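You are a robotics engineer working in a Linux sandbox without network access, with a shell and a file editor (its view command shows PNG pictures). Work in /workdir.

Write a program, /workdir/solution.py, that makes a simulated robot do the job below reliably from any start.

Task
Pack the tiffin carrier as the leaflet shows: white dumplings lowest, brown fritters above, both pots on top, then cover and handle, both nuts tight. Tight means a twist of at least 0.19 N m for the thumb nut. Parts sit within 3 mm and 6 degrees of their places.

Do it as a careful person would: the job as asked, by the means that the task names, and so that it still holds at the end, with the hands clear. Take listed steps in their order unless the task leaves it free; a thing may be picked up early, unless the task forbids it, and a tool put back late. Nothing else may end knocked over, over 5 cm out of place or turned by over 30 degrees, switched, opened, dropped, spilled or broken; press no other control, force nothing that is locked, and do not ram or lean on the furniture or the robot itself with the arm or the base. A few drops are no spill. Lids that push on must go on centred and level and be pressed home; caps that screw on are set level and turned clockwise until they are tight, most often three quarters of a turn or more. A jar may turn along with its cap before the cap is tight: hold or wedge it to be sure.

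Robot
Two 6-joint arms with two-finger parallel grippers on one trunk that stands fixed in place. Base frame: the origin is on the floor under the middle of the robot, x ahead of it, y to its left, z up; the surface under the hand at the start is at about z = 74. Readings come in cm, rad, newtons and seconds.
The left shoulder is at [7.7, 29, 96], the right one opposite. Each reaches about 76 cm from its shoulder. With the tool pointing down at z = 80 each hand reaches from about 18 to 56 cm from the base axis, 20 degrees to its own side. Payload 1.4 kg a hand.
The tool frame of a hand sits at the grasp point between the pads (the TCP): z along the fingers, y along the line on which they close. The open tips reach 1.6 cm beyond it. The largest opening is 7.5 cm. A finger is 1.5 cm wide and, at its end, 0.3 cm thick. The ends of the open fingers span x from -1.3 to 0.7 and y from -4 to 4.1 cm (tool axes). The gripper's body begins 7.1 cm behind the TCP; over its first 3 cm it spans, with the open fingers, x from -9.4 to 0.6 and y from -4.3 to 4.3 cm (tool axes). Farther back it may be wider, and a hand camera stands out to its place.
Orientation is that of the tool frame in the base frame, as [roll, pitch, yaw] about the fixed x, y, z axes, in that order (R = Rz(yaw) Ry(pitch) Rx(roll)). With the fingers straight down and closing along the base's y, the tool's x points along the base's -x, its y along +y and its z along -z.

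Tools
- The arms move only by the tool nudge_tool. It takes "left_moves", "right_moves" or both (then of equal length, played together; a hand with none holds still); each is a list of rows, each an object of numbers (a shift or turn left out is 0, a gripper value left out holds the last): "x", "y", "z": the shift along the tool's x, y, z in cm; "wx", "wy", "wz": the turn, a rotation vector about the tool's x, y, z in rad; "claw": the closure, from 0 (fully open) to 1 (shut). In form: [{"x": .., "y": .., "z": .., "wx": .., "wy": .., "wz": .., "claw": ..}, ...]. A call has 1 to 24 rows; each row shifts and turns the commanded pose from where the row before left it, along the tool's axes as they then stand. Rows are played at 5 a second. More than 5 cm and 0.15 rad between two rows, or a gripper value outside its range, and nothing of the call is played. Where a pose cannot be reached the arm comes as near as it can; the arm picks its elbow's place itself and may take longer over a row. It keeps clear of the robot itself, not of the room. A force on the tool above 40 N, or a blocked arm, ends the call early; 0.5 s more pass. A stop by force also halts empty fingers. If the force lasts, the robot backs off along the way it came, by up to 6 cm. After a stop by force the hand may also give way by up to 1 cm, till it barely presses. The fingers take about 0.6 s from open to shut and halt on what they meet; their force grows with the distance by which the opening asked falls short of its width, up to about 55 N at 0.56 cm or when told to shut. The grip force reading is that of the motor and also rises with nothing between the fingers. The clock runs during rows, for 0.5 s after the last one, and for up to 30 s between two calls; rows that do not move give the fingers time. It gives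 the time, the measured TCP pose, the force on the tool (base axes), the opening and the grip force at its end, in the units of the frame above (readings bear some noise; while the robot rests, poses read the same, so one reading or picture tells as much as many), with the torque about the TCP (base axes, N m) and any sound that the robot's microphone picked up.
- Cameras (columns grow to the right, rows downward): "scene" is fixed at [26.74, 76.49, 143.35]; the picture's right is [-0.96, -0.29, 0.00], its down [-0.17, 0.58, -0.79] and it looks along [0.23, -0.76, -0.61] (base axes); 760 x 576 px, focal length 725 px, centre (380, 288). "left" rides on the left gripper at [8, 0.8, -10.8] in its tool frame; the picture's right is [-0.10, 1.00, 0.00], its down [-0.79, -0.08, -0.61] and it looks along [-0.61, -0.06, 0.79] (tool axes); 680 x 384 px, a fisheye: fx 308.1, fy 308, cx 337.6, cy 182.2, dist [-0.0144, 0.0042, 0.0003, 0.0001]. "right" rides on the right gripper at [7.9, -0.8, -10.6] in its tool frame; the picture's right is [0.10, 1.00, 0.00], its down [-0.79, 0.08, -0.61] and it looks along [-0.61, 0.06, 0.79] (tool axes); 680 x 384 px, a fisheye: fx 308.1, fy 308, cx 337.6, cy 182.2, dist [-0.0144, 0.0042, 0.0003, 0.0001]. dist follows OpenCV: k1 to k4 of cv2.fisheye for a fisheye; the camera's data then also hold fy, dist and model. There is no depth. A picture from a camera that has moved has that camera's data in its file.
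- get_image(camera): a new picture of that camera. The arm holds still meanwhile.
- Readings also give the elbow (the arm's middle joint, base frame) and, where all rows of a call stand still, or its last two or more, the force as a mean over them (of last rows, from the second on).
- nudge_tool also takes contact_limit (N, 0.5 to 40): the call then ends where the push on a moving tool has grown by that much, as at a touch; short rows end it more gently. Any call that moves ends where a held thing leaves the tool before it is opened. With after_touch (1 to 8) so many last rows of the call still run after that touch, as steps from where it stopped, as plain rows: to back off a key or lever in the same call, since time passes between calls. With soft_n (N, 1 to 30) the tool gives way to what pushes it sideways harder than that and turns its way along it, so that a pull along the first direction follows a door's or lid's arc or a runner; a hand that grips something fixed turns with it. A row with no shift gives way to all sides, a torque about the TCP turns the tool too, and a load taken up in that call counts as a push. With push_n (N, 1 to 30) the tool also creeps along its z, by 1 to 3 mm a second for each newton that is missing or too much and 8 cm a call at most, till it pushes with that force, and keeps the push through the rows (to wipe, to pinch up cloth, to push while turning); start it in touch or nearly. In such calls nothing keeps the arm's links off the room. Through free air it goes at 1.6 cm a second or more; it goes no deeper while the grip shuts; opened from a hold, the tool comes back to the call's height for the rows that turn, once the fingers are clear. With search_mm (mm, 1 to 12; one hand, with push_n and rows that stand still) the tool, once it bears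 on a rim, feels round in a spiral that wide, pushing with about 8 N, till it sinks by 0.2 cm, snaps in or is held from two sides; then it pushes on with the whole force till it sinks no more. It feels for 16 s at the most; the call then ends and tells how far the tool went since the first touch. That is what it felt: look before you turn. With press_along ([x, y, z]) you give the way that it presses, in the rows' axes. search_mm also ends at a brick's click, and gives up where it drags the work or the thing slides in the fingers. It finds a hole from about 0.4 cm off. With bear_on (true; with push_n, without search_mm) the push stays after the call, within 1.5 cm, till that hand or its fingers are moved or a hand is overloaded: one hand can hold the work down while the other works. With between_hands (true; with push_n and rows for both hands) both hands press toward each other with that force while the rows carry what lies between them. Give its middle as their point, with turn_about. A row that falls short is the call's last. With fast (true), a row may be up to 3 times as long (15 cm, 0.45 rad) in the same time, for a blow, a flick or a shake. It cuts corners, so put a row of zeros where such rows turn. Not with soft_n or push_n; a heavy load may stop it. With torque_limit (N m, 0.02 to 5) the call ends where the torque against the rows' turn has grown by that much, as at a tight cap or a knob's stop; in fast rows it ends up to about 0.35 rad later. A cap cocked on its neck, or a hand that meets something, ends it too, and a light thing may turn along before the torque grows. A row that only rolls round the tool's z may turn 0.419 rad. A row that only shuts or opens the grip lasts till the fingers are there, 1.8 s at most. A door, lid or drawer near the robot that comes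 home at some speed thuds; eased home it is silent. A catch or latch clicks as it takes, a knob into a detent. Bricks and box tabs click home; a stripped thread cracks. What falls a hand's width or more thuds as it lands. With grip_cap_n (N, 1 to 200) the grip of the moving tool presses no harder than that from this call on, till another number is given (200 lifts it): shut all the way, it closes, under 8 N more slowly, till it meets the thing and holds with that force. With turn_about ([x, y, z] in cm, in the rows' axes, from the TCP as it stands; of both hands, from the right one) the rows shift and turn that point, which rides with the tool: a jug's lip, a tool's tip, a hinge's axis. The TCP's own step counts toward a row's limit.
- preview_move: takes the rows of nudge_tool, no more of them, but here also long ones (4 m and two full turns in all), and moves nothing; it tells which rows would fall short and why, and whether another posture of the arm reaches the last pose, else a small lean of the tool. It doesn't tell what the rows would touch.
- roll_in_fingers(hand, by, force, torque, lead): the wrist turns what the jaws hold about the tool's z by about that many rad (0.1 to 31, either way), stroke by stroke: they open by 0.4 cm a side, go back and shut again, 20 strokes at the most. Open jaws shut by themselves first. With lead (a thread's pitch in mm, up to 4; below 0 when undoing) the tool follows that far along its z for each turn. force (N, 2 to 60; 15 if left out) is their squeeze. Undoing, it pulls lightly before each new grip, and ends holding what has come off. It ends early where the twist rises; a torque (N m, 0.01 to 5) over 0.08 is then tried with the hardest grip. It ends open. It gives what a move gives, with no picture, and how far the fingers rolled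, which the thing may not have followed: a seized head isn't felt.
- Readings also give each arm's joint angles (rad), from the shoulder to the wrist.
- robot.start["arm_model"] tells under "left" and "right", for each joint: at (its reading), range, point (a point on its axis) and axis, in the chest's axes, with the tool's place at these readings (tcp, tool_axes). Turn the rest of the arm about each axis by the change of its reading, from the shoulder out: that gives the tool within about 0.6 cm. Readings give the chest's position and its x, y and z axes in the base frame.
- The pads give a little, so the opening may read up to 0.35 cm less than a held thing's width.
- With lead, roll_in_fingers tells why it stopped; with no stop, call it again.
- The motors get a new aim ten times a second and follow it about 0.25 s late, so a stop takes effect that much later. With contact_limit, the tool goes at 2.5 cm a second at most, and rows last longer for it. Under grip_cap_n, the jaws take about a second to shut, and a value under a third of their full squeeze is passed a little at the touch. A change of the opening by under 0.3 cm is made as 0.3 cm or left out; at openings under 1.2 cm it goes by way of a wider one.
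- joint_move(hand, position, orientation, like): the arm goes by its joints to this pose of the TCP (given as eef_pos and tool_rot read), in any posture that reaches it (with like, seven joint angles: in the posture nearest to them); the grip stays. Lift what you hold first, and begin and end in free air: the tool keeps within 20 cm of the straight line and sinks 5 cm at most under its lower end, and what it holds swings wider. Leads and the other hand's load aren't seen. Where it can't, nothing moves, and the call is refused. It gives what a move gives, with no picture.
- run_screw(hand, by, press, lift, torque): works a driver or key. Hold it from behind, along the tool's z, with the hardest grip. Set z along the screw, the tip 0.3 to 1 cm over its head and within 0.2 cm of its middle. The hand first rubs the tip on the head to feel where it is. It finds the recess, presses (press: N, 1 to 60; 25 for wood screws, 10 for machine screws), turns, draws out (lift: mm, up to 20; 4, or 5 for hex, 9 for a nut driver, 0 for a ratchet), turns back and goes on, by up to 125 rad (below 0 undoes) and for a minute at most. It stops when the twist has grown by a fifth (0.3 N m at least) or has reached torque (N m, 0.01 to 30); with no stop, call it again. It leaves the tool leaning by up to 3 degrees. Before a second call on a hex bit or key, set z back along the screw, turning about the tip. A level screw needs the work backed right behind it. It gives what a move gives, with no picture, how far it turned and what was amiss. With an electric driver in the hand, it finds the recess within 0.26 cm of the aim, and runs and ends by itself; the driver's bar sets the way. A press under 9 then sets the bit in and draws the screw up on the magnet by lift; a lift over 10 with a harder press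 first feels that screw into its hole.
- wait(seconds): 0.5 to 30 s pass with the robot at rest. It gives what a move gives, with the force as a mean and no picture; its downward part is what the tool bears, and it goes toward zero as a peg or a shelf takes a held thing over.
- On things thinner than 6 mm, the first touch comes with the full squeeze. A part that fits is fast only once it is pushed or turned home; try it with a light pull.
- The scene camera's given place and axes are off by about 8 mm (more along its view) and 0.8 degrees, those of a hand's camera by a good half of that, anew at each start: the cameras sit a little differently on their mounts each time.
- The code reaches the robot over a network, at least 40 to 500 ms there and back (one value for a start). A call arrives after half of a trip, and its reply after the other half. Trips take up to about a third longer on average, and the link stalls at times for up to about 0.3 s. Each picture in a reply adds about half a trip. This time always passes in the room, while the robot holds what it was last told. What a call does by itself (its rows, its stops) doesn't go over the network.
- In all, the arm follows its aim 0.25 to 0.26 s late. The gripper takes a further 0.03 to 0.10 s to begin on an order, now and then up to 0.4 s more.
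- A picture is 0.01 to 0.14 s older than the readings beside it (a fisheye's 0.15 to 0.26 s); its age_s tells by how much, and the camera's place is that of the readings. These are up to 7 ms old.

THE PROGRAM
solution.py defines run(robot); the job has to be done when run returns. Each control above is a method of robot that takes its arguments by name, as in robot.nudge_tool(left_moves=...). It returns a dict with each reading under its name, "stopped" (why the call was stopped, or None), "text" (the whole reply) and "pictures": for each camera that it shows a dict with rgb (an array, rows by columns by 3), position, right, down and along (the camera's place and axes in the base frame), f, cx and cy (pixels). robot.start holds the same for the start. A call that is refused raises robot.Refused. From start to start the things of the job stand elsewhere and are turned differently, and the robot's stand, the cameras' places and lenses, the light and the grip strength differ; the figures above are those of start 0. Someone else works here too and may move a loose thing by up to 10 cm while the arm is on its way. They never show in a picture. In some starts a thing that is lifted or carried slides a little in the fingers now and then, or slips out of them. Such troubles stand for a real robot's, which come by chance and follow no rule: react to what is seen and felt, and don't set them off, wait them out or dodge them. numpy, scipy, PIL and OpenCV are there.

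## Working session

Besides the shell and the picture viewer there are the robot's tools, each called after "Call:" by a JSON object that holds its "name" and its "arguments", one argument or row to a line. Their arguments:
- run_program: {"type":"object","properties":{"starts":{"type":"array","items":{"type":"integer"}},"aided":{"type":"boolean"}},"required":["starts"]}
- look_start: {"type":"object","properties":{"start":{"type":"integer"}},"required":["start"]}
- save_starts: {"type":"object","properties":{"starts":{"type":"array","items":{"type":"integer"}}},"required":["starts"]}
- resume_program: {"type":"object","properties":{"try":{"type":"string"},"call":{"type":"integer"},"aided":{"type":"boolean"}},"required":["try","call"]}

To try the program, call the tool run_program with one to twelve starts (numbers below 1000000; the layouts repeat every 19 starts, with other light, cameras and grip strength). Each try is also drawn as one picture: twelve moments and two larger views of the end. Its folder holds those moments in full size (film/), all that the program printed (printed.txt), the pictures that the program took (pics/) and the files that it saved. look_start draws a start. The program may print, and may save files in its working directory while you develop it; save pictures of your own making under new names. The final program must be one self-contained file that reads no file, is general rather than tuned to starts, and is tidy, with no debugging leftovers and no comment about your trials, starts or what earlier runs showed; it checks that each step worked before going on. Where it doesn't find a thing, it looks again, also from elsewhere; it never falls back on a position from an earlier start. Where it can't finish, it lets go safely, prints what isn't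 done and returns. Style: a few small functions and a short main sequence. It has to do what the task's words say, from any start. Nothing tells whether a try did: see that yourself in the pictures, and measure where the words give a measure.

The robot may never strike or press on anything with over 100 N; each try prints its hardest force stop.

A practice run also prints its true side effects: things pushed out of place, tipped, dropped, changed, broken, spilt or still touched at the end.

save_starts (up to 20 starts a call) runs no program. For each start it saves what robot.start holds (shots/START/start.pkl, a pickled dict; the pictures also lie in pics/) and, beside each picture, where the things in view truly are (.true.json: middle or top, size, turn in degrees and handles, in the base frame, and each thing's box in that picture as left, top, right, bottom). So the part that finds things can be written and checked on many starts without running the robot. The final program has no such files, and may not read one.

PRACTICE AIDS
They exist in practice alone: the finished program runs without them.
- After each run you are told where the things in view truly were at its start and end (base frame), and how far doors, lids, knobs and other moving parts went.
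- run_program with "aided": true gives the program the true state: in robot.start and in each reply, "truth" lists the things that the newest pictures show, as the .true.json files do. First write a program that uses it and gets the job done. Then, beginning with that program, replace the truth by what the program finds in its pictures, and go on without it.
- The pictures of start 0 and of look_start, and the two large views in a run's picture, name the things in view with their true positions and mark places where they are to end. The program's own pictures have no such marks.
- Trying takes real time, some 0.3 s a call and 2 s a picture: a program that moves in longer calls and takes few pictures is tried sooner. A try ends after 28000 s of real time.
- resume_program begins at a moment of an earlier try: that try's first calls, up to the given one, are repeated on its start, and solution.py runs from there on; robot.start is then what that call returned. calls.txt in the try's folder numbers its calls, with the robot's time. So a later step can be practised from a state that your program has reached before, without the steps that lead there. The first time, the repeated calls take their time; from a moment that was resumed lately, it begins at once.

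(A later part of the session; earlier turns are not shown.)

```bash
cd /workdir; cat src/e_plan.py src/g_act.py
```

```text
# ---------------------------------------------------------------- the things and how to hold them

TABLE, TRAY, BOARD = 74.0, 74.8, 75.2   # heights of their tops
CELL = 0.25
GRID = np.float32(np.dstack(np.meshgrid(np.arange(16, 86, CELL), np.arange(-72, 52, CELL), indexing="ij")))
TIPS, LUG = 16.95, 15.85                # heights over the carrier's foot: the rods' tips, the handle's lugs
TURNS = np.array([pose(R=yawed(a)) for a in range(0, 360, 5)])
LEANS = range(12, 53, 4)
CORNER = np.array([0.6, 0, 1.6])        # the lowest corner of a leaning finger, in the tool frame


def round_grip(low, lean):
    """A grip across an upright cylinder, with the fingers down to a height."""
    return pose([max(lean - 30, 0) / 100, 0, low], aim(0, lean)) @ pose(-CORNER)


def round_grips(low, leans=LEANS):
    return TURNS[:, None] @ np.array([round_grip(low, lean) for lean in leans])


def nut_grips():
    """Grips across the nut's disc, from all round it."""
    return TURNS[:, None] @ np.array([pose(1.03 * UP, aim(0, lean)) @ pose([-0.2, 0, -1]) for lean in range(-176, 181, 4)])


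def wall_grips():
    return TURNS[:, None] @ np.array([pose([6.88, 0, 2.5 + max(lean - 44, 0) / 22], aim(side, lean)) @ pose(-CORNER)
                                      for side in (-90, 90) for lean in range(24, 69, 4)])


def bar_grips():
    """Grips across the handle's bar, near that end of it which the camera is over."""
    def grip(heading, lean, side):
        z = aim(heading, lean)[:, 2]
        y = side * unit(np.cross(z, [1, 0, 0]))
        return pose(BAR + [1.5 * side, 0, 0], np.c_[np.cross(y, z), y, z]) @ pose([0.6, 0, -0.3])
    return np.array([[grip(a, lean, side) for side in (-1, 1) for lean in LEANS] for a in range(0, 360, 5)])


class Kind:
    """What all things of one sort have in common."""

    def __init__(self, name, count, outline, size, leans=(), mass=0, grips=None, width=0, force=200, under=None, spot=None):
        self.name, self.count, self.outline = name, count, outline
        self.radius, self.height = size
        self.leans = leans          # how far it may be found tilted
        self.mass, self.grips, self.width, self.force = mass, grips, width, force
        self.under, self.lugged = under, under is not None      # the height of its lugs' underside
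        self.soft = outline is ball_outline
        self.spot = spot            # seen from above: height, and bounds of log(red/green) and log(green/blue)
        eyes = [[0, 1, 99.0]] + [60 * toward(a) + [0, 0, 5] for a in (0, 90, 180, 270)]
        cloud = np.concatenate([outline(np.array(eye))[:, :3] for eye in eyes])
        self.cloud = cloud[np.unique((cloud / 0.35).round(), axis=0, return_index=True)[1]]


CARRIER = Kind("carrier", 1, carrier_outline, (7, 0.6), under=0)
FOUR = Kind("four-well tier", 2, tier_outline, (7, 4.55), (10,), 0.2, wall_grips(), 0.2, under=3.33)
TWO = Kind("two-well tier", 1, tier_outline, (7, 4.55), (10,), 0.2, wall_grips(), 0.2, under=3.33)
COVER = Kind("cover", 1, cover_outline, (7, 0.6), (10,), 0.1, round_grips(1.35, range(12, 65, 4)), 2.1, under=0)
HANDLE = Kind("handle", 1, handle_outline, (3, 5.5), (), 0.08, bar_grips(), 1.45, under=0)
DUMPLING = Kind("dumpling", 4, ball_outline, (1.75, 3.3), (), 0.02, round_grips(0.85), 3.2, 3,
                spot=(1.3, (-0.02, 0.03), (0.08, 0.14)))
FRITTER = Kind("fritter", 4, ball_outline, (1.75, 3.3), (), 0.02, round_grips(0.85), 3.2, 3,
               spot=(1.3, (0.36, 0.38), (0.6, 0.75)))
POT = Kind("pot", 2, pot_outline, (2.4, 3.6), (28, 90), 0.05, round_grips(2.4, range(0, 85, 4)), 4.85, 30,
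           spot=(3.2, (0.5, -0.15), (1.5, 0.2)))
NUT = Kind("nut", 2, nut_outline, (1.3, 1.6), (45, 90, 180), 0.02, nut_grips(), 2.55,
           spot=(0.7, (0.04, 0.42), (0.36, 1.8)))


WELLS = {FOUR: np.array([(x, y, 0.35) for x in (-2.47, 2.47) for y in (-2.47, 2.47)]),
         TWO: np.array([(-3.35, 0, 0.35), (3.35, 0, 0.35)])}
RINGS = {FOUR: 2.15, TWO: 2.75}     # the radius of their wells


class Thing:
    """A thing of the job. It lies loose, or it rides on a holder: an arm, the carrier or a tier."""

    def __init__(self, kind, T):
        self.kind = kind
        self.put(T)

    def put(self, T, holder=None):
        self.holder, self.local = holder, inv(holder.T) @ T if holder else T

    @property
    def T(self):
        return self.holder.T @ self.local if self.holder else self.local

    @property
    def middle(self):
        return apply(self.T, self.kind.height / 2 * UP)

    @property
    def cloud(self):
        return apply(self.T, self.kind.cloud)


class Scene:
    """The two arms and the things of the job."""

    def __init__(self, robot):
        self.arms = self.left, self.right = Arm(robot, "left"), Arm(robot, "right")
        self.things, self.carrier, self.leaflet = [], None, np.zeros((0, 3))
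        self.floor = np.full(GRID.shape[:2], BOARD)
        self.aside = 0      # how far aside of their usual places the hands look about
        self.troubles = Trouble, robot.Refused

    def other(self, arm):
        return self.left if arm is self.right else self.right

    def on(self, holder, *kinds):
        return [t for t in self.things if t.holder is holder and (t.kind in kinds or not kinds)]

    def held(self, arm):
        return next(iter(self.on(arm)), None)

    def stack(self):
        """The carrier and the parts on its rods, from below."""
        return [self.carrier] + sorted(self.on(self.carrier, FOUR, TWO, COVER, HANDLE), key=lambda t: t.T[2, 3])

    def missing(self, kind):
        return kind.count - sum(t.kind is kind for t in self.things)

    def obstacles(self, but=None):
        return np.concatenate([self.leaflet] + [t.cloud for t in self.things if t is not but])

    def ground(self, points):
        cells = np.clip((points[..., :2] - GRID[0, 0]) / CELL + 0.5, 0, np.array(self.floor.shape) - 1).astype(int)
        return self.floor[cells[..., 0], cells[..., 1]]


# ---------------------------------------------------------------- choosing grips

HAND = np.array([(x, y, z) for x in np.linspace(-9.4, 0.6, 5) for y in (-4.5, 0, 4.5) for z in range(-22, -6, 3)]
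                + [(x * (2.8 - z), y, z) for x in (0, -0.65) for y in (-2, 2) for z in (-4, -1.5, 1.5)]
                + [(8.5 + x, y, -11.5 + z) for x in (-1.3, 1.3) for y in (-1.8, 1.8) for z in (-1.3, 1.3)])


def strain(arm, T):
    """The cost of tool poses: it grows toward the arm's limits and is infinite beyond them."""
    chain, camera = arm.chain, T @ [8, 0, -11, 1]
    stand = np.maximum(23 - camera[..., 0], 0) / 3 * (camera[..., 2] < 95)
    balked = sum(3.0 * (norm(T[..., :3, 3] - place) < 7) for place in arm.balks)
    T = inv(chain.level) @ T
    z = T[..., :3, 2]
    wrist = (T @ [-4.4, 0, -16.5, 1])[..., :3] - chain.base - chain.errors[6:9]
    out = unit(wrist * [1, 1, 0])
    side = np.cross(UP, out)
    ahead = unit(np.cross(z, side))
    down = np.cross(side, ahead)
    fourth = wrist - 7.37 * down - 2.0 * out - 4.1 * UP
    span = norm(fourth)
    forearm = np.arctan2(fourth[..., 2], (fourth * out).sum(-1)) - np.arccos(np.clip((span - 62 / span) / 50.4, 0, 1))
    pitch = np.degrees(forearm - np.arctan2(down[..., 2], (down * out).sum(-1))) - 13.7
    roll = np.degrees(np.arccos(np.clip(-(T[..., :3, 0] * ahead).sum(-1), -1, 1)))
    yaw = np.degrees(np.arcsin(np.clip((z * side).sum(-1), -1, 1)))
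    loads = np.array([np.maximum(span - 42, 0) / 8.7, np.maximum(30 - span, 0) / 12,
                      pitch / 82, yaw / 68, roll / 110, stand]) ** 4
    return np.where(loads.max(0) < 1, loads.sum(0) + balked, np.inf)


def hand_room(arm, T, points, opening=None):
    """The least distance of points from the hand at T; without an opening the fingers don't count."""
    local = np.float32((points - T[..., None, :3, 3]) @ T[..., :3, :3])
    x, y, z = local[..., 0], abs(local[..., 1]), local[..., 2]
    lens = apply(arm.chain.camera @ step(arm.chain.errors[9:]), [0, 0, -1])
    room = np.minimum(reduce(np.maximum, [x - 0.6, -9.4 - x, y - 4.5, z + 7.1, -22 - z]), norm(local - lens) - 1.9)
    if opening is not None:
        thick = np.interp(z, [-7.1, -3.4, -0.9, 1.6], [2.4, 1.75, 0.7, 0.3])
        room = np.minimum(room, reduce(np.maximum, [z - 1.6, -7.1 - z, x - 0.6, 0.84 * (0.646 * z - 1.81 - x),
                                                    opening / 2 - y, y - opening / 2 - thick]))
    return room.min(-1, initial=9)


def clearance(scene, T, opening):
    """How far the hand at T stays above the table, the boards and the tray."""
    fingers = [(x, opening / 2 + y, z) for y in (-0.6, 0.4) for z in (1.6, 0.3, -1.2) for x in (0.6, 0.646 * z - 1.81)]
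    camera = ring(1.75, 1.9, (8.6, -11.5), 12)[:, [0, 2, 1]]
    half = np.r_[fingers, camera, [(-9.4, 4.5, -7.1), (0.6, 4.5, -7.1)]]
    points = np.r_[half, half * [1, -1, 1]] @ np.swapaxes(T[..., :3, :3], -1, -2) + T[..., None, :3, 3]
    return (points[..., 2] - scene.ground(points)).min(-1)


def reach_costs(scene, arm, hands, opening, rises=(0, 4)):
    """The cost of poses for a hand that comes and leaves from above; it may stay a little high of them."""
    cost = sum(strain(arm, pose(UP * rise) @ hands) for rise in rises) / len(rises)
    within = np.isfinite(cost)
    lack = np.maximum(0.2 - clearance(scene, hands[within], opening), 0)
    cost[within] += np.where(lack < 0.55, 2 * lack, np.inf)
    return cost


def hand_costs(scene, arm, part, T, grips, opening, rises=(0, 4)):
    """The cost of grips on a part at T, with the other things round it."""
    hands, obstacles = T @ grips, scene.obstacles(part)
    cost = reach_costs(scene, arm, hands, opening, rises) + 1 + grips[..., 2, 2]
    near, own = obstacles[norm(obstacles - T[:3, 3]) < 27], apply(T, part.kind.cloud)
    within = np.argwhere(np.isfinite(cost))
    for k in range(0, len(within), 40):
        k = tuple(within[k:k + 40].T)
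        room = np.min([hand_room(arm, pose(UP * rise) @ hands[k], near, opening) for rise in rises]
                      + [hand_room(arm, hands[k], own)], 0)
        cost[k] += np.where(room > 0.05, 0.25 / np.maximum(room, 0.05), np.inf)
    if part.kind in WELLS:
        cost[abs(grips[..., 1, 3]) < 2.8] = np.inf      # not at the lugs
    return cost


def gape(part):
    """How far the fingers open to take a thing."""
    kind = part.kind
    return kind.width + (2.4 if kind.lugged else 1.0 if isinstance(part.holder, Thing) else 1.8)


def alike(kind, cost):
    """For each grip, the least cost among the grips that are the same on this thing."""
    if not kind.lugged:
        return np.broadcast_to(cost.min(0), cost.shape)
    twin = np.roll(cost, 36, 0)
    return np.minimum(cost, np.roll(twin, len(LEANS), 1) if kind is HANDLE else twin)


def best(cost):
    return np.unravel_index(cost.argmin(), cost.shape)


def hover(hand):
    """Where a hand stands to look at a thing before it takes it."""
    return moved(hand @ pose([0, 0, -2]), 4 * UP)


def meeting(scene, kind, give, take):
    """The cost, both hands' grips, and the place in the air for passing a tier from the left to the right."""
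    grips = kind.grips.reshape(-1, 4, 4)
    give, take = give.ravel(), take.ravel()
    lefts, rights = (np.argsort(cost)[:min(120, np.isfinite(cost).sum())] for cost in (give, take))
    if not len(lefts) or not len(rights):
        return [np.inf]
    away = {(x, y, 83): norm(scene.carrier.T[:2, 3] - (x, y)) for x in (30, 34, 38, 42) for y in (-16, -8, 0, 8, 16)}
    places = np.array([pose(spot) @ turn for spot in away if away[spot] > 22 for turn in TURNS[::2]])
    hands = [places @ grips[k, None] for k in (lefts, rights)]
    left, right = (np.float32(strain(arm, T) + np.where((T @ [0, 0, -20, 1])[..., 1] * side > 8, 0, np.inf))
                   for arm, T, side in zip(scene.arms, hands, (1, -1)))
    least = np.array([(one + right).min(1) for one in left]) + give[lefts, None] + take[rights]
    for j, H in enumerate(grips[rights]):
        room = hand_room(scene.left, grips[lefts], np.r_[apply(H, HAND), apply(hover(H), HAND)], 2)
        least[:, j] += np.where(room > 4, 2 / np.maximum(room - 3, 1), np.inf)
    i, j = best(least)
    return least[i, j], grips[lefts[i]], grips[rights[j]], places[(left[i] + right[j]).argmin()]


def free_spots(scene, part):
    """Flat and free places on the boards and the tray that both arms reach well, or one of them."""
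    lugged, floor, square = part.kind.lugged, scene.floor, np.ones((29, 29))
    flat = ((cv2.erode(floor, square) == cv2.dilate(floor, square)) & (floor > (TRAY if lugged else TABLE)))[::4, ::4]
    spots = np.dstack([GRID, floor])[::4, ::4][flat]
    spots = spots[cKDTree(scene.obstacles(part)[:, :2]).query(spots[:, :2])[0] > (8.2 if lugged else 6.5)]
    chosen = []
    for arms, count in (scene.arms, 6), ([scene.left], 9), ([scene.right], 12):
        for spot in sorted(spots, key=lambda p: max(abs(norm((p - arm.chain.base)[:2]) - 42) for arm in arms)):
            if len(chosen) < count and all(norm(spot - other) > 5 for other in chosen):
                chosen.append(spot)
    return chosen


# ---------------------------------------------------------------- getting about

def travel(scene, arm, T):
    """Takes the hand, and what it holds, to T by a way that keeps clear."""
    load, other = scene.held(arm), scene.other(arm)
    if not scene.held(other) and (other.T[1, 3] - T[1, 3]) * np.sign(other.chain.base[1]) < 18 \
            and norm(other.T[:3, 3] - parking(other)[:3, 3]) > 5:
        park(scene, other)
    obstacles = np.r_[scene.obstacles(load), apply(other.T, HAND)]
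    tree = cKDTree(obstacles)
    corners = np.array([[0, 0, 0], [0, 0, -18], [9, 0, -10], [0, 10, 3], [0, -10, 3], [-10, 0, 3]])

    def room(hand):
        near = obstacles[tree.query_ball_point(apply(hand, [0, 0, -8]), 20)]
        cloud = apply(hand @ load.local, load.kind.cloud[::2]) if load else hand[None, :3, 3]
        return min(hand_room(arm, hand, near, arm.width), clearance(scene, hand, arm.width),
                   tree.query(cloud, distance_upper_bound=6)[0].min(), cloud[:, 2].min() - TABLE)

    def apart(A, B):
        return norm(apply(A, corners) - apply(B, corners)).max()

    def spare(angles, worst):
        """The least room beyond what is needed; near the ends less is needed."""
        least = 9
        for a, b in zip([arm.q] + angles, angles):
            for q in np.linspace(a, b, 3 + int(apart(arm.chain.hand(a), arm.chain.hand(b)) / 1.2))[1:]:
                hand = arm.chain.hand(q + arm.chain.sag(q))
                least = min(least, room(hand) - min([4] + [r - 0.4 + 0.25 * apart(hand, end) for end, r in ends]))
                if least < worst:
                    return least
        return least

    def lifted(hand, rise, back):
        return moved(hand, rise * UP - back * toward(arm.heading(hand[:3, 3])))

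    ends, goal, way = [(end, room(end)) for end in (arm.T, T)], arm.motors(T), (-99, [])
    for rise, back in ((0, 0), (4, 0), (4, 5), (8, 0), (8, 6), (13, 4), (13, 12), (4, 14), (18, 8), (18, 16), (24, 14)):
< truncated lines 306-378 >
    merit, carrier = max(sightings(views, CARRIER, 5, TABLE), key=lambda found: found[0], default=(0, None))
    if merit < 0.85:
        raise Trouble("the carrier was not found")
    level = pose([*carrier.T[:2, 3], TABLE], yawed(wrap(bearing(carrier.T[:3, 0]) + 90, 180) - 90))
    T = carrier.T @ pose(R=yawed(180 * (level[:3, 0] @ carrier.T[:3, 0] < 0)))
    for arm in scene.arms:
        arm.chain.level = level @ inv(T)
    for view in views:
        view.update()
    carrier.put(level)
    points = apply(scene.left.chain.level, marks.points)
    scene.leaflet = points[cKDTree(points).query(points, 5)[0][:, -1] < 2][::3]
    scene.carrier, scene.things, scene.floor = carrier, [carrier], floor_map(views)
    take_stock(scene, views)


def gaze(scene, part, unlike=None):
    """A close picture of a thing from the handiest place, or from one unlike another view's."""
    point, obstacles, options = part.middle, scene.obstacles(part), []
    far = obstacles[norm(obstacles - point) > 6] - point
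    for arm in scene.arms:
        for heading in arm.heading(point) + np.arange(-60, 61, 15):
            for rise, lean, away in ((65, 3, 19), (55, 13, 19), (45, 23, 19), (35, 33, 19), (45, 32, 22), (35, 42, 25)):
                sight, R = aim(heading, 90 - rise)[:, 2], aim(heading, lean)
                hand = pose(point - (away + part.kind.radius) * sight - R @ arm.chain.camera[:3, 3], R)
                cost = strain(arm, hand) + abs(lean - 13) / 40 + away / 10 + norm(arm.T[:3, 3] - hand[:3, 3]) / 100
                cost += 3 * ((far @ sight < 0) & (norm(np.cross(far, sight)) < 2.5)).any()
                cost += 2 * (unlike is not None and sight @ unit(point - unlike.T[:3, 3]) > 0.85)
                options.append((cost if hand_room(arm, hand, obstacles, 7.5) > 2.5 else np.inf, arm, hand))
    cost, arm, hand = min(options, key=lambda option: option[0])
    if np.isinf(cost):
        raise Trouble(f"the {part.kind.name} cannot be looked at")
    travel(scene, arm, hand)
    arm.open(7.5)
    return arm.look()


def examine(scene, part):
    """Finds from close by how a loose thing lies."""
    first = gaze(scene, part)
    guess = pose(part.middle - part.kind.height / 2 * UP, yawed(bearing(part.T[:3, 0])))
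    T, share = size_up(part.kind, guess, [first, gaze(scene, part, first)])
    print('   examine',part.kind.name,T[:3,3],round(tilt(T)),round(bearing(T[:3,2])),round(share,2))  #D
    if share < 0.5:
        raise Trouble(f"the {part.kind.name} is not where it was")
    part.put(T)


TIER_SPREAD = leeway((0.3, 0.3, 0.2), (0.7, 0.7, 0.5))


def refit(thing, views, spread, least=0.45):
    T, share = search(thing.kind.outline, thing.T, views, spread)
    print('   refit',thing.kind.name,T[:3,3],'by',twist(inv(thing.T)@T)*[1,1,1,57,57,57],round(share,2))  #D
    if share < least:
        raise Trouble(f"the {thing.kind.name} is not where it was expected")
    thing.put(T, thing.holder)


def bare_rods(scene, eye, others):
    """Those stretches of the rods' edges that neither the stack nor some other parts hide."""
    o = rods_outline(eye)
    for part in scene.stack()[1:] + others:
        kind = part.kind
        lug = 1.3, kind.under - 0.1, kind.under + 0.5
        for x, cylinder in (0, (kind.radius + 0.15, 0, kind.height)), (ROD, lug), (-ROD, lug):
            frame = inv(part.T @ pose([x, 0, 0])) @ scene.carrier.T
            o = o[in_sight(apply(frame, o[:, :3]), apply(frame, eye), *cylinder)]
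    return o


def sight_rods(scene, view, spreads, *others):
    """Measures where the rods are, with ever wider spreads in cm and degrees; tells whether they were seen."""
    carrier = scene.carrier
    for k, (shift, turn) in enumerate(spreads):
        T, share = search(lambda eye: bare_rods(scene, eye, list(others)), carrier.T, [view],
                          leeway((shift, shift, 0.01), (0.05, 0.05, turn)), 0.8, 8 + int(30 * shift))
        print('   rods by',twist(inv(carrier.T)@T)*[1,1,1,57,57,57],round(share,2),len(trace(lambda eye: bare_rods(scene, eye, list(others)),T,view,2)[0]),round(bearing(T[:3,0]),1))  #D
        if share > 0.55:
            carrier.put(T)
            return True
    return False


def sight_stack(scene, view, shift, turn):
    """Measures where the carrier stands by its rods and its topmost part; tells whether they were seen."""
    carrier, top = scene.carrier, scene.stack()[-1]
    T, share = search(lambda eye: np.r_[bare_rods(scene, eye, []), placed(inv(carrier.T) @ top.T, top.kind.outline, eye)],
                      carrier.T, [view], leeway((shift, shift, 0.15), (0.05, 0.05, turn)), 0.7, 8 + int(30 * shift))
    print('   stack by',twist(inv(carrier.T)@T)*[1,1,1,57,57,57],round(share,2),round(bearing(T[:3,0]),1))  #D
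    if share > 0.45:
        carrier.put(pose([*T[:2, 3], np.clip(T[2, 3], TABLE - 0.3, TABLE + 0.3)], yawed(bearing(T[:3, 0]))))
    return share > 0.45


def face_carrier(scene, height):
    """A picture from in front of the carrier, looking down on a height over its foot."""
    arm, heading = scene.right, wrap(bearing(scene.carrier.T[:3, 1]), 180)
    travel(scene, arm, pose(scene.carrier.T[:3, 3] + max(height + 8, 19.5) * UP - 5.5 * toward(heading), aim(heading, 30)))
    return arm.look()


# ---------------------------------------------------------------- taking and leaving

def gripped(arm, kind):
    return max(kind.width - 0.7, 0.08) < arm.width < kind.width + 0.45 and arm.squeeze > 0.8


def slips(part, size):
    """The ways in which a held part may have slid and turned between the pads."""
    hand = inv(part.local)
    x, y, z = hand[:3, :3].T
    axle = (BAR, toward(0)) if part.kind is HANDLE else (0 * UP, UP)
    return np.c_[leeway(0.08, 0.4 if part.kind is HANDLE else 1.2), np.r_[size * x, 0, 0, 0], np.r_[size * z, 0, 0, 0],
                 hinge(apply(hand, [0, 0, 0.8]), y, 12 * size), hinge(*axle, 12 * size * part.kind.lugged)]


def check_hold(arm, part):
    """Finds how a part sits in the hand, and returns the picture. A ball only has to be there."""
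    kind, view = part.kind, arm.look()
    if not gripped(arm, kind):
        raise Trouble(f"the {kind.name} is not in the hand")
    if kind.soft:
        return view
    if kind is HANDLE:      # the pads set its bar square
        part.local = pose(R=yawed(-wrap(bearing(part.local[:3, 0]), 180))) @ part.local

    def near(guess, size, tries):
        found = search(kind.outline, guess, [view], slips(part, size), 0.8, tries)
        return by_lugs(kind.outline, found[0], [view], 16) if kind.radius == 7 else found

    T, share = near(part.T, 0.4 if kind.lugged else 0.2, 24)
    for pivot in (0, 10, -10, 20, -20, 30, -30, 40, -40, 0):
        if share < (0.65 if pivot else 0.8):
            other = near(arm.T @ pose(R=rot([0, np.radians(pivot), 0])) @ part.local if pivot else T, 0.4, 8 if pivot else 24)
            T, share = other if other[1] > share + 0.05 + abs(pivot) / 300 else (T, share)
    print('   hold',kind.name,arm.width,T[:3,3],round(tilt(T),1),'by',twist(inv(part.T)@T)*[1,1,1,57,57,57],round(share,2))  #D
    if share < 0.4:
        raise Trouble(f"the {kind.name} sits oddly in the hand")
    part.put(T, arm)
    return view


def above_ground(scene, hand, opening):
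    return moved(hand, max(0.2 - clearance(scene, hand, opening), 0) * UP)


def confirm(scene, part, view):
    """Fits a thing that is about to be taken to a picture; tells whether it was near where it was expected."""
    before = part.middle
    if isinstance(part.holder, Thing):
        refit(part.holder, [view], TIER_SPREAD, 0.35)
    elif part.holder:
        refit(part, [view], leeway(0.5, (4, 4, 3)), 0.4)
    else:
        try:
            refit(part, [view], leeway((0.3, 0.3, 0.15), 0.1 if part.kind.soft else 1.5), 0.5)
        except Trouble:
            examine(scene, part)
            return False
        if part.kind.soft and norm(part.middle - before) < 0.8:     # one picture tells little of a ball's distance
            ray = unit(part.middle - view.T[:3, 3])
            part.put(moved(part.T, ray * (ray @ (before - part.middle))))
    return bool(part.holder) or norm(part.middle - before) < 1.2


def pick(scene, arm, part, grip):
    """Takes a thing from where it lies or from the other hand; tells whether it lay as expected."""
    kind, giver, opening = part.kind, part.holder, gape(part)
    travel(scene, arm, hover(part.T @ grip))
    arm.open(opening)
    if not confirm(scene, part, arm.look()):
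        return False
    lower(arm, above_ground(scene, part.T @ grip, opening))
    arm.shut(kind.force, (kind.width - 0.35) * kind.soft)
    if not gripped(arm, kind):
        raise Trouble(f"the fingers missed the {kind.name}")
    T = part.T
    part.put(moved(T, -arm.T[:3, 1] * (arm.T[:3, 1] @ (T @ grip - arm.T)[:3, 3])), arm)
    arm.bear(kind.mass, part.local[:3, 3])
    if isinstance(giver, Arm):
        giver.bear(0)
        giver.open(2.4)
        giver.line(moved(giver.T @ pose([0, 0, -3]), 3.5 * UP))
    else:
        arm.line(moved(arm.T, max(4, depth_on_rods(scene, part) + 1.5) * UP))
    check_hold(arm, part)
    return True


def depth_on_rods(scene, part):
    """How far a part's lugs are below the rods' tips, if it is between the rods."""
    x, y, z = apply(inv(scene.carrier.T), part.T[:3, 3])
    return TIPS - z - part.kind.under if part.kind.lugged and np.hypot(x, y) < 3 else 0


def let_go(part, holder=None):
    arm = part.holder
    part.put(part.T, holder)
    arm.bear(0)
    arm.open(max(part.kind.width + 0.8, 1.4))
    arm.line(moved(arm.T, 4.5 * UP))


def holding(scene, part, T, rises=(0, 4)):
    """The cheapest way to hold a part at T in its present grip: the cost, and the turn about its axis."""
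    turns = TURNS[::36 if part.kind.lugged else 1]
    cost = hand_costs(scene, part.holder, part, T, turns @ inv(part.local), part.kind.width + 0.7, rises)
    return cost.min(), turns[cost.argmin()]


def set_down(scene, part, places):
    """Leaves a held part at the best of some places."""
    arm = part.holder
    cost, turn, T = min(((*holding(scene, part, T), T) for T in places), key=lambda o: o[0], default=(np.inf, 0, 0))
    if np.isinf(cost):
        raise Trouble(f"there is no place to leave the {part.kind.name}")
    travel(scene, arm, moved(T @ turn @ inv(part.local), 3.5 * UP))
    check_hold(arm, part)
    lower(arm, above_ground(scene, moved(T @ turn @ inv(part.local), 0.05 * UP), part.kind.width + 0.8), 0.25)
    let_go(part)


def put_away(scene, part):
    """Leaves a held part upright if its grip allows that, else just as it hangs in the hand."""
    try:
        set_down(scene, part, sum(resting(scene, part), []))
    except Trouble:
        arm, foot = part.holder, np.r_[part.middle[:2], part.cloud[:, 2].min()]
        hands = np.array([pose(spot) @ turn @ moved(arm.T, -foot) for spot in free_spots(scene, part) for turn in TURNS[::3]])
        hands = np.array([above_ground(scene, hand, arm.width + 0.8) for hand in hands]).reshape(-1, 4, 4)
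        cost = strain(arm, hands) + 9 * (hand_room(arm, hands, scene.obstacles(part)) < 0.5)
        if np.isinf(cost.min(initial=np.inf)):
            raise
        travel(scene, arm, moved(hands[cost.argmin()], 3.5 * UP))
        lower(arm, hands[cost.argmin()], 0.25)
        let_go(part)


def resting(scene, part):
    """Poses in which a part may be left: upright, and a nut also on its side or upside down."""
    spots, others = [pose(spot) for spot in free_spots(scene, part)], cKDTree(scene.obstacles(part))
    upright = [spot @ turn for spot in spots for turn in TURNS[:36 if part.kind.lugged else 1:6]]
    yield [T for T in upright if others.query(apply(T, part.kind.cloud))[0].min() > 1]
    if part.kind is NUT:
        on_side = pose(1.29 * UP, rot([0, np.pi / 2, 0])) @ pose(-1.03 * UP)
        yield [spot @ turn @ on_side for spot in spots[:3] for turn in TURNS[::6]]
        yield [spot @ pose(1.6 * UP, rot([0, np.pi, 0])) for spot in spots[:5]]


def shift(scene, part, gets, puts, limit):
    """Leaves a thing where it can be taken better, if that costs less than a limit. A nut may need several such moves."""
    kind = part.kind
    for places in resting(scene, part):
        options = []
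        for T in places:
            there = {arm: reach_costs(scene, arm, T @ kind.grips, gape(part)) for arm in scene.arms}
            later = min((there[arm] + puts[arm]).min() for arm in scene.arms)
            options += [(alike(kind, there[arm]) + later, arm, T) for arm in scene.arms]
        for cost, arm, T in sorted(options, key=lambda option: (gets[option[1]] + option[0]).min())[:12]:
            cost = cost + gets[arm]
            if cost.min() < limit:
                cost += alike(kind, hand_costs(scene, arm, part, T, kind.grips, gape(part)))
            if cost.min() < limit:
                print('   shift',arm.side,round(cost.min(),1),best(cost),T[:3,3],round(tilt(T)),round(bearing(T[:3,2])))  #D
                if pick(scene, arm, part, kind.grips[best(cost)]):
                    set_down(scene, part, [T])
                return True
        puts = {arm: reduce(np.minimum, [o[0] for o in options if o[1] is arm], np.inf) for arm in scene.arms}
    return False


def nearest_loose(scene, kind):
    if not scene.on(None, kind):
        raise Trouble(f"a {kind.name} was not found")
    return min(scene.on(None, kind), key=lambda t: norm(t.middle - scene.right.chain.base) - 99 * depth_on_rods(scene, t))


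def bring(scene, part, place_costs):
    """Gets a thing into a hand, in a grip that suits its place."""
    kind = part.kind
    puts = {arm: alike(kind, place_costs(arm, part)) for arm in scene.arms}
    for _ in range(7):
        if kind is NUT:
            examine(scene, part)
        gets = {arm: hand_costs(scene, arm, part, part.T, kind.grips, gape(part)) for arm in scene.arms}
        arm = min(scene.arms, key=lambda arm: (gets[arm] + puts[arm]).min())
        cost = gets[arm] + puts[arm]
        meet = meeting(scene, kind, gets[scene.left], puts[scene.right]) if kind in WELLS else [np.inf]
        print('  bring',kind.name,part.T[:3,3],arm.side,round(cost.min(),1),np.array(best(cost)),*[np.round([gets[a].min(),puts[a].min()],1) for a in scene.arms],'meet',round(meet[0],1))  #D
        if meet[0] < cost.min():
            if pick(scene, scene.left, part, meet[1]):
                travel(scene, scene.left, meet[3] @ inv(part.local))
                check_hold(scene.left, part)
                pick(scene, scene.right, part, meet[2])
                park(scene, scene.left)
                return part
        elif cost.min() > 4 and shift(scene, part, gets, puts, cost.min() - 1.5):
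            continue
        elif np.isinf(cost.min()):
            raise Trouble(f"the {kind.name} is out of reach")
        elif pick(scene, arm, part, kind.grips[best(cost)]):
            return part
    raise Trouble(f"the {kind.name} could not be taken")
```

```bash
cd /workdir; sed -n 36,114p src/g_act.py
```

```text
        return moved(hand, rise * UP - back * toward(arm.heading(hand[:3, 3])))

    ends, goal, way = [(end, room(end)) for end in (arm.T, T)], arm.motors(T), (-99, [])
    for rise, back in ((0, 0), (4, 0), (4, 5), (8, 0), (8, 6), (13, 4), (13, 12), (4, 14), (18, 8), (18, 16), (24, 14)):
        first, last = lifted(arm.T, rise, back), lifted(T, rise, back)
        for stops in ([first], [last], [first, last], [first, lifted(T, rise / 3, back / 3)],
                      [lifted(arm.T, rise / 3, back / 3), last]) if rise else ([],):
            angles = [arm.chain.motors(stop) for stop in stops] + [goal] if way[0] < 0 else [None]
            if all(q is not None for q in angles):
                way = max(way, (spare(angles, way[0]), stops), key=lambda w: w[0])
    if way[0] < 0: print('   travel spare',round(way[0],1),len(way[1]),arm.side,arm.T[:3,3],T[:3,3])  #D
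    for stop in way[1] + [T]:
        arm.go(stop, 3 if load or way[0] < 0 else 4.5)
    arm.anchor()


def parking(arm):
    return arm.at([24, 1.45 * arm.chain.base[1], 100], 15)


def park(scene, arm):
    travel(scene, arm, parking(arm))


def lower(arm, T, within=0.1):
    """Comes down onto T from straight above."""
    arm.line(moved(T, 1.2 * UP))
    arm.settle(moved(T, 1.2 * UP), 0.15, 2, 0.4)
    arm.line(moved(T, 0.45 * UP), lag=arm.lag)
    arm.settle(moved(T, 0.35 * UP), within, 4, 0.2)
    arm.line(T, lag=arm.lag)
    arm.settle(T, 1.5 * within, 3, 0.1)


def round_about(p, degrees):
    return pose(p, yawed(degrees)) @ pose(-p)


def wiggle(arm, T, about, radius, lag):
    """Circles round T in a widening and closing spiral, and turns a little about a point."""
    arm.line(*[moved(round_about(about, 5 * radius * np.sin(4 * np.pi * s)) @ T, radius * np.sin(np.pi * s) * toward(1000 * s))
               for s in np.linspace(0, 1, 23)[1:]], lag=lag)


# ---------------------------------------------------------------- looking

# Where a hand stands to look about: x, y toward its own side, z, lean, turn toward its own side, roll.
OVERVIEW = [(27, 8, 100, 0, 0, 0), (27, 32, 100, 0, 0, 0), (42, 32, 100, 12, 0, 0), (50, 44, 101, 22, 0, 0),
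            (54, 26, 101, 28, 0, 0), (42, 8, 100, 15, 0, 0)]
LEAFLET_VIEWS = [(50, 10, 98, 30, -10, 0), (52, 0, 98, 45, 0, 0), (55, 5, 98, 60, 25, 0), (50, 5, 98, 40, -30, 0),
                 (50, 10, 99, 30, 0, 90), (55, 0, 99, 55, 0, 60), (55, 0, 99, 55, 0, -60), (50, 10, 99, 30, 0, -90)]


def tour(scene, stations):
    """Pictures from both hands at some stations."""
    views, aside = [], scene.aside
    for arm, side in ((scene.right, -1), (scene.left, 1)):
        park(scene, scene.other(arm))
        arm.open(7.5)
        for k, (x, y, z, lean, turn, roll) in enumerate(stations):
            T = arm.at([x, side * y - 5 + aside, z], lean, side * turn + 2 * aside, roll)
            if arm.chain.motors(moved(T, -2 * toward(arm.heading(T[:3, 3])))) is not None:
                arm.go(T) if k else travel(scene, arm, T)
                views.append(arm.look())
    return views


def survey(scene):
    """Calibrates both hands' cameras on the leaflet, and finds everything."""
    for arm in scene.arms:
        arm.chain.errors, arm.chain.level = np.zeros(15), np.eye(4)
    scene.things, views = [], tour(scene, OVERVIEW + LEAFLET_VIEWS)
    marks = Landmarks()
    marks.learn(views)
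    marks.adjust(views, [50, 30, 20, 10, 5, 3, 2, 1, 1, 0.7, 0.7, 0.7])
    for arm in scene.arms:
        arm.chain.white = marks.paper(arm.chain)
    merit, carrier = max(sightings(views, CARRIER, 5, TABLE), key=lambda found: found[0], default=(0, None))
    if merit < 0.85:
```

```bash
cd /workdir; cat src/h_pack.py src/m_main.py
```

```text
# ---------------------------------------------------------------- tiers, cover and handle

ENDS = np.array([(ROD, 0, 0), (-ROD, 0, 0)])


def thread(scene, part, seat):
    """Slides a held part's lugs down the rods, till it sits at a height over the carrier's foot."""
    arm, carrier = part.holder, scene.carrier
    top = TIPS - part.kind.under

    def hand(height):
        options = [carrier.T @ pose(height * UP) @ turn @ inv(part.local) for turn in TURNS[::36]]
        return min(options, key=lambda T: norm(rotvec(T[:3, :3].T @ posture[:3, :3])))

    def height():
        print('   holes',(apply(inv(carrier.T) @ part.T, [[ROD, 0, 0], [-ROD, 0, 0]]) - [0,0,top]).round(2).tolist(),'lag',np.degrees(arm.lag).round(1))  #D
        return apply(inv(carrier.T) @ part.T, ENDS)[:, 2].max()

    def coax(below, lag=0):
        for radius in (0.2, 0.4):
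            if height() <= below:
                return True
            wiggle(arm, hand(max(height() - 0.4, seat)), carrier.T[:3, 3], radius, lag + arm.push(1))
        return height() <= below

    for attempt in range(4):
        cost, turn = holding(scene, part, carrier.T @ pose(seat * UP), (0, top + 1 - seat))
        if np.isinf(cost):
            raise Trouble(f"the {part.kind.name} has turned in the fingers")
        posture = carrier.T @ turn @ inv(part.local)
        if attempt % 2 == 0:
            travel(scene, arm, lookout(scene, part, hand(TIPS + 1.5)))
            if not sight_rods(scene, check_hold(arm, part), [(0.2, 0.4), (0.5, 0.8)], part):
                raise Trouble("the carrier is not where it was expected")
            travel(scene, arm, hand(TIPS + 1.5))
        arm.line(hand(top + 1.3))
        arm.settle(hand(top + 0.9), 0.15, 3, 0.3)
        sight_rods(scene, check_hold(arm, part), [(0.25, 0.5) if attempt % 2 else (0.1, 0.25)], part)
        arm.line(hand(top + 0.5), lag=arm.lag)
        arm.settle(hand(top + 0.3), 0.06, 6, 0.1)
        lag = arm.lag
        height()  #D
        arm.line(hand(top - 0.4), lag=lag + arm.push(0.3), pace=0.2)
        if coax(top - 0.65, lag):
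            break
        arm.line(hand(top + 2), hand(TIPS + 1.5))
    else:
        raise Trouble(f"the {part.kind.name} does not go onto the rods")
    for goal in np.linspace(top - 1, seat, int((top - seat) / 3) + 2)[1:]:
        arm.line(hand(goal), lag=arm.push(1), pace=0.8)
        coax(goal + 0.6)
    let_go(part)


def lookout(scene, part, hand):
    """A pose beside a hand's place from which its camera sees both rods past the part that it holds."""
    arm, carrier, options = part.holder, scene.carrier, []
    ahead, middle = arm.heading(carrier.T[:3, 3]), apply(hand @ part.local, 2 * UP)
    for away, way, yaw, pitch in product((6, 10, 14, 18), range(90, 271, 30), (0, -25, 25), (0, 20)):
        R = yawed(yaw) @ rot(np.radians(pitch) * unit(np.cross(UP, (hand @ arm.chain.camera)[:3, 2])))
        T = pose(middle + away * toward(ahead + way) + pitch / 6 * UP, R) @ moved(hand, -middle)
        camera = inv(carrier.T) @ T @ arm.chain.camera
        o = bare_rods(scene, camera[:3, 3], [Thing(part.kind, T @ part.local)])[:, :3]
        o = o[in_picture(apply(inv(camera), o))]
        shown = min((o[:, 0] > 0).sum(), (o[:, 0] < 0).sum(), 18) + 0.05 * len(o)
        options.append((shown - 6 * strain(arm, T) - away / 3 - abs(yaw) / 12 - pitch / 6, T))
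        options[-1]+=((away,way,yaw,pitch,(o[:, 0] > 0).sum(), (o[:, 0] < 0).sum()),)  #D
    print('   lookout',*max(options, key=lambda option: option[0])[2])  #D
    return max(options, key=lambda option: option[0])[1]


def in_picture(p):
    """Whether points, given in a hand camera's axes, lie well inside its picture and clear of the fingers."""
    angles = np.arccos(unit(p)[..., 2:]) * unit(p[..., :2])
    fingers = abs(angles[..., 0]) < np.minimum(0.2 + 1.2 * angles[..., 1], 0.55)
    return (norm(angles) < 0.98) & (abs(angles[..., 1]) < 0.56) & ~fingers


def seated(scene, kind, seat):
    """Looks for a part of a kind between the rods. If it sits on them at a height, it is noted as packed."""
    view, carrier = face_carrier(scene, seat + kind.under), scene.carrier
    if not sight_rods(scene, view, [(0.3, 0.5), (1.5, 4)], Thing(kind, carrier.T @ pose(seat * UP))):
        raise Trouble("the carrier is not where it was expected")
    place = carrier.T @ pose(seat * UP)
    fits = [search(kind.outline, moved(place, rise * UP), [view], leeway((0.2, 0.2, 0.3), (2, 2, 1)), tries=4)
            for rise in np.arange(0, TIPS - kind.under + 0.7 - seat, 0.8)]
    T, share = max(fits, key=lambda f: f[1] * (f[0][2, 3] > place[2, 3] - 0.35))
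    if kind.radius == 7:
        T, share = by_lugs(kind.outline, T, [view], 30)
    print('   seated?',kind.name,twist(inv(place)@T)*[1,1,1,57,57,57],round(share,2))  #D
    if share > 0.55 and T[2, 3] > place[2, 3] - 0.35:
        part = Thing(kind, T)
        if not scene.missing(kind):
            scene.things.remove(min(scene.on(None, kind)[::-1], key=lambda t: norm(t.middle - part.middle) > 8))
        scene.things.append(part)
        if norm(apply(T, ENDS) - apply(place, ENDS)).max() > 0.6 or tilt(T) > 3 or T[2, 3] > place[2, 3] + 0.3:
            return False
        part.put(place, carrier)
    sight_stack(scene, view, 0.3, 1.5)
    return abs(scene.stack()[-1].T[2, 3] - carrier.T[2, 3] - seat) < 0.1


def stack(scene, kind, seat):
    """Puts a tier, the cover or the handle onto the rods."""
    def place_costs(arm, part):
        """Only grips count in which the camera sees a lug and the rod under it, or the handle's near foot."""
        way = TIPS - kind.under + 1 - seat
        cost = hand_costs(scene, arm, part, scene.carrier.T @ pose(seat * UP), kind.grips, kind.width + 1.2,
                          (0, way / 2, way))
        spots = [(6.8, 0, 0.4)] if kind is HANDLE else [(ROD, 0, kind.under + z) for z in (0.5, -2.5)]
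        cameras = np.linalg.inv(kind.grips @ arm.chain.camera)
        seen = np.array([[(cameras @ turn @ [*spot, 1])[..., :3] for spot in spots] for turn in TURNS[::36]])
        shown = in_picture(seen) & ((unit(seen)[..., 1] < -0.3) | (kind is not HANDLE))
        return np.where(shown.all(1).any(0) & (kind.grips[..., 2, 2] < -0.7), cost, np.inf)

    if not seated(scene, kind, seat):
        thread(scene, bring(scene, nearest_loose(scene, kind), place_costs), seat)
        if not seated(scene, kind, seat):
            raise Trouble(f"the {kind.name} does not sit right")


# ---------------------------------------------------------------- dumplings, fritters and pots

DROPS = (0.05, 0.4, 0.8, 1.2)   # how high over its well a thing may be let go, where the fingers lack room


def nest(scene, part, well):
    """Sets a held ball or pot into a well of the topmost tier."""
    arm, kind, tier = part.holder, part.kind, scene.stack()[-1]
    cost, turn, drop = min(((*holding(scene, part, tier.T @ pose(well + drop * UP), (0, 3, 6)), drop) for drop in DROPS),
                           key=lambda option: option[0] + 3 * option[2])
    print('   nest',round(cost,1),drop)  #D
    if np.isinf(cost):
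        raise Trouble(f"the {kind.name} cannot be set into its well in this grip")

    def hand(height):
        return pose(apply(tier.T, well + height * UP), scene.carrier.T[:3, :3]) @ turn @ inv(part.local)

    travel(scene, arm, hand(6))
    refit(tier, [check_hold(arm, part)], TIER_SPREAD, 0.35)
    lower(arm, hand(drop), 0.07)
    print('   lowered',apply(inv(tier.T),part.T[:3,3])-well,np.degrees(arm.lag).round(1))  #D
    if kind is POT and part.T[2, 3] - apply(tier.T, well)[2] > drop + 0.25:
        wiggle(arm, hand(drop), part.middle, 0.25, arm.push(0.5))
    let_go(part, tier)


def look_in(scene, tier, kind):
    """Finds how the things lie in a tier: all of a kind that are not known to lie elsewhere."""
    tier.put(scene.carrier.T @ pose(tier.local[2, 3] * UP), scene.carrier)
    outside = [t for t in scene.on(None, kind) if norm((t.middle - tier.middle)[:2]) > tier.kind.radius]
    wells, views, found = list(WELLS[tier.kind]), [], []
    floor = [np.array([x, y, wells[0][2]]) for x, y in product(np.arange(-5, 5.1, 1), repeat=2) if np.hypot(x, y) < 5.5]
    for places in wells, wells + floor:
        if len(found) < kind.count - len(outside):
            views.append(gaze(scene, tier, *views))
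            seen = Thing(tier.kind, tier.T)
            refit(seen, views[-1:], TIER_SPREAD)
            views[-1].T = tier.T @ inv(seen.T) @ views[-1].T
            found = contents(tier, kind, views, places)[:kind.count - len(outside)]
    for thing in found:
        thing.put(thing.T, tier)
    scene.things = [t for t in scene.things if t.kind is not kind] + outside + found


def misfit(part, well):
    """How far a thing in a tier is from sitting in a well, as a share of what is allowed."""
    return max(norm((part.local[:3, 3] - well)[:2]) / 0.3, tilt(part.local) / 6)


def well_costs(scene, arm, part, well):
    """The cost of each grip for setting a part into a well; better it is steep enough for the camera to see the tier."""
    kind, tier = part.kind, scene.stack()[-1]
    costs = [3 * drop + hand_costs(scene, arm, part, tier.T @ pose(well + drop * UP), kind.grips, kind.width + 0.7, (0, 3, 6))
             for drop in DROPS]
    return np.min(costs, 0) + 4 * (kind.grips[..., 2, 2] > -0.6)


def hardest_first(scene, tier, kind):
    """A tier's wells, sorted by how hard they are to get at when the others are full."""
    full, things = [Thing(kind, tier.T @ pose(well)) for well in WELLS[tier.kind]], scene.things
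    scene.things = [t for t in things if t.kind is not kind] + full
    costs = [min(well_costs(scene, arm, part, well).min() for arm in scene.arms) for part, well in zip(full, WELLS[tier.kind])]
    print('   wells',np.array(costs))  #D
    scene.things = things
    return WELLS[tier.kind][np.argsort(costs)[::-1]]


def fill(scene, kind):
    """Fills the wells of the topmost tier, and sets right what is off their middles if the fingers get at it."""
    def allowed(part, k):
        handy = any(np.isfinite(hand_costs(scene, arm, part, part.T, kind.grips, gape(part))).any() for arm in scene.arms)
        return 0.75 + 0.12 * corrections[k] ** 2 if handy else 2.2

    tier, corrections = scene.stack()[-1], Counter()
    wells = hardest_first(scene, tier, kind)
    for _ in range(5 * len(wells)):
        look_in(scene, tier, kind)
        inside = scene.on(tier, kind)
        done = {k: part for part, k in product(inside, range(len(wells)))
                if misfit(part, wells[k]) < 2.2 and misfit(part, wells[k]) < allowed(part, k)}
        print('  fill',[round(min(misfit(t,w) for w in wells),2) for t in inside],len(done))  #D
        todo = [k for k in range(len(wells)) if k not in done]
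        if not todo:
            return
        strays = [(part, k) for part in inside if part not in done.values() for k in todo]
        if strays:
            part, k = min(strays, key=lambda stray: norm(stray[0].local[:3, 3] - wells[stray[1]]))
            corrections[k] += 1
        else:
            part, k = nearest_loose(scene, kind), todo[0]
        nest(scene, bring(scene, part, lambda arm, part: well_costs(scene, arm, part, wells[k])), wells[k])
    raise Trouble(f"a {kind.name} does not stay in its well")


# ---------------------------------------------------------------- the job

STEPS = [("finding the parts", survey),
         ("the lowest tier", stack, FOUR, 0.8), ("the dumplings", fill, DUMPLING),
         ("the middle tier", stack, FOUR, 5.35), ("the fritters", fill, FRITTER),
         ("the top tier", stack, TWO, 9.9), ("the pots", fill, POT),
         ("the cover", stack, COVER, 14.5), ("the handle", stack, HANDLE, 15.25),
         ("the first nut", place_nut, ROD), ("the second nut", place_nut, -ROD), ("tightening the nuts", fasten)]


def free_hands(scene):
    """Sets down what the hands hold, and lifts them clear."""
    for arm in sorted(scene.arms, key=lambda arm: bool(scene.held(arm))):
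        arm.rest()
        part = scene.held(arm)
        if part and gripped(arm, part.kind) and depth_on_rods(scene, part) < 0.8:
            with suppress(Trouble):
                arm.line(moved(arm.T, np.clip(96 - arm.T[2, 3], 0, 2) * UP))
            put_away(scene, part)
            continue
        if part:
            part.put(part.T)
        arm.bear(0)
        arm.open(min(arm.width + 1.2, 7.5))
        with suppress(Trouble):
            arm.line(moved(arm.T, np.clip(99 - arm.T[2, 3], 0, 4.5) * UP))


def recover(scene, attempt):
    """Frees the hands and looks for everything anew, each time from somewhat different places."""
    free_hands(scene)
    scene.aside = (0, 0, 4, -4)[attempt % 4] if scene.carrier else (0, 5, -5)[attempt % 3]
    if scene.carrier:
        views = tour(scene, OVERVIEW)
        find_carrier(scene, views)
        take_stock(scene, views)


def persist(scene, name, action, *details):
    """Tries a step until it has worked; tells whether it has."""
    for attempt in range(8):
        try:
            if attempt:
                recover(scene, attempt)
            action(scene, *details)
            return True
        except scene.troubles as trouble:
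            print(f"Trouble with {name}: {trouble}.")
    return False


def withdraw(scene):
    free_hands(scene)
    for arm in scene.arms:
        park(scene, arm)


def run(robot):
    scene, steps = Scene(robot), list(STEPS)
    while steps and persist(scene, *steps[0]):
        checkpoint(scene, len(STEPS) - len(steps) + 1)  #D
        steps.pop(0)
    persist(scene, "taking the hands away", withdraw)
    print("Not done: " + ", ".join(step[0] for step in steps) + "." if steps else "The carrier is packed.")
```

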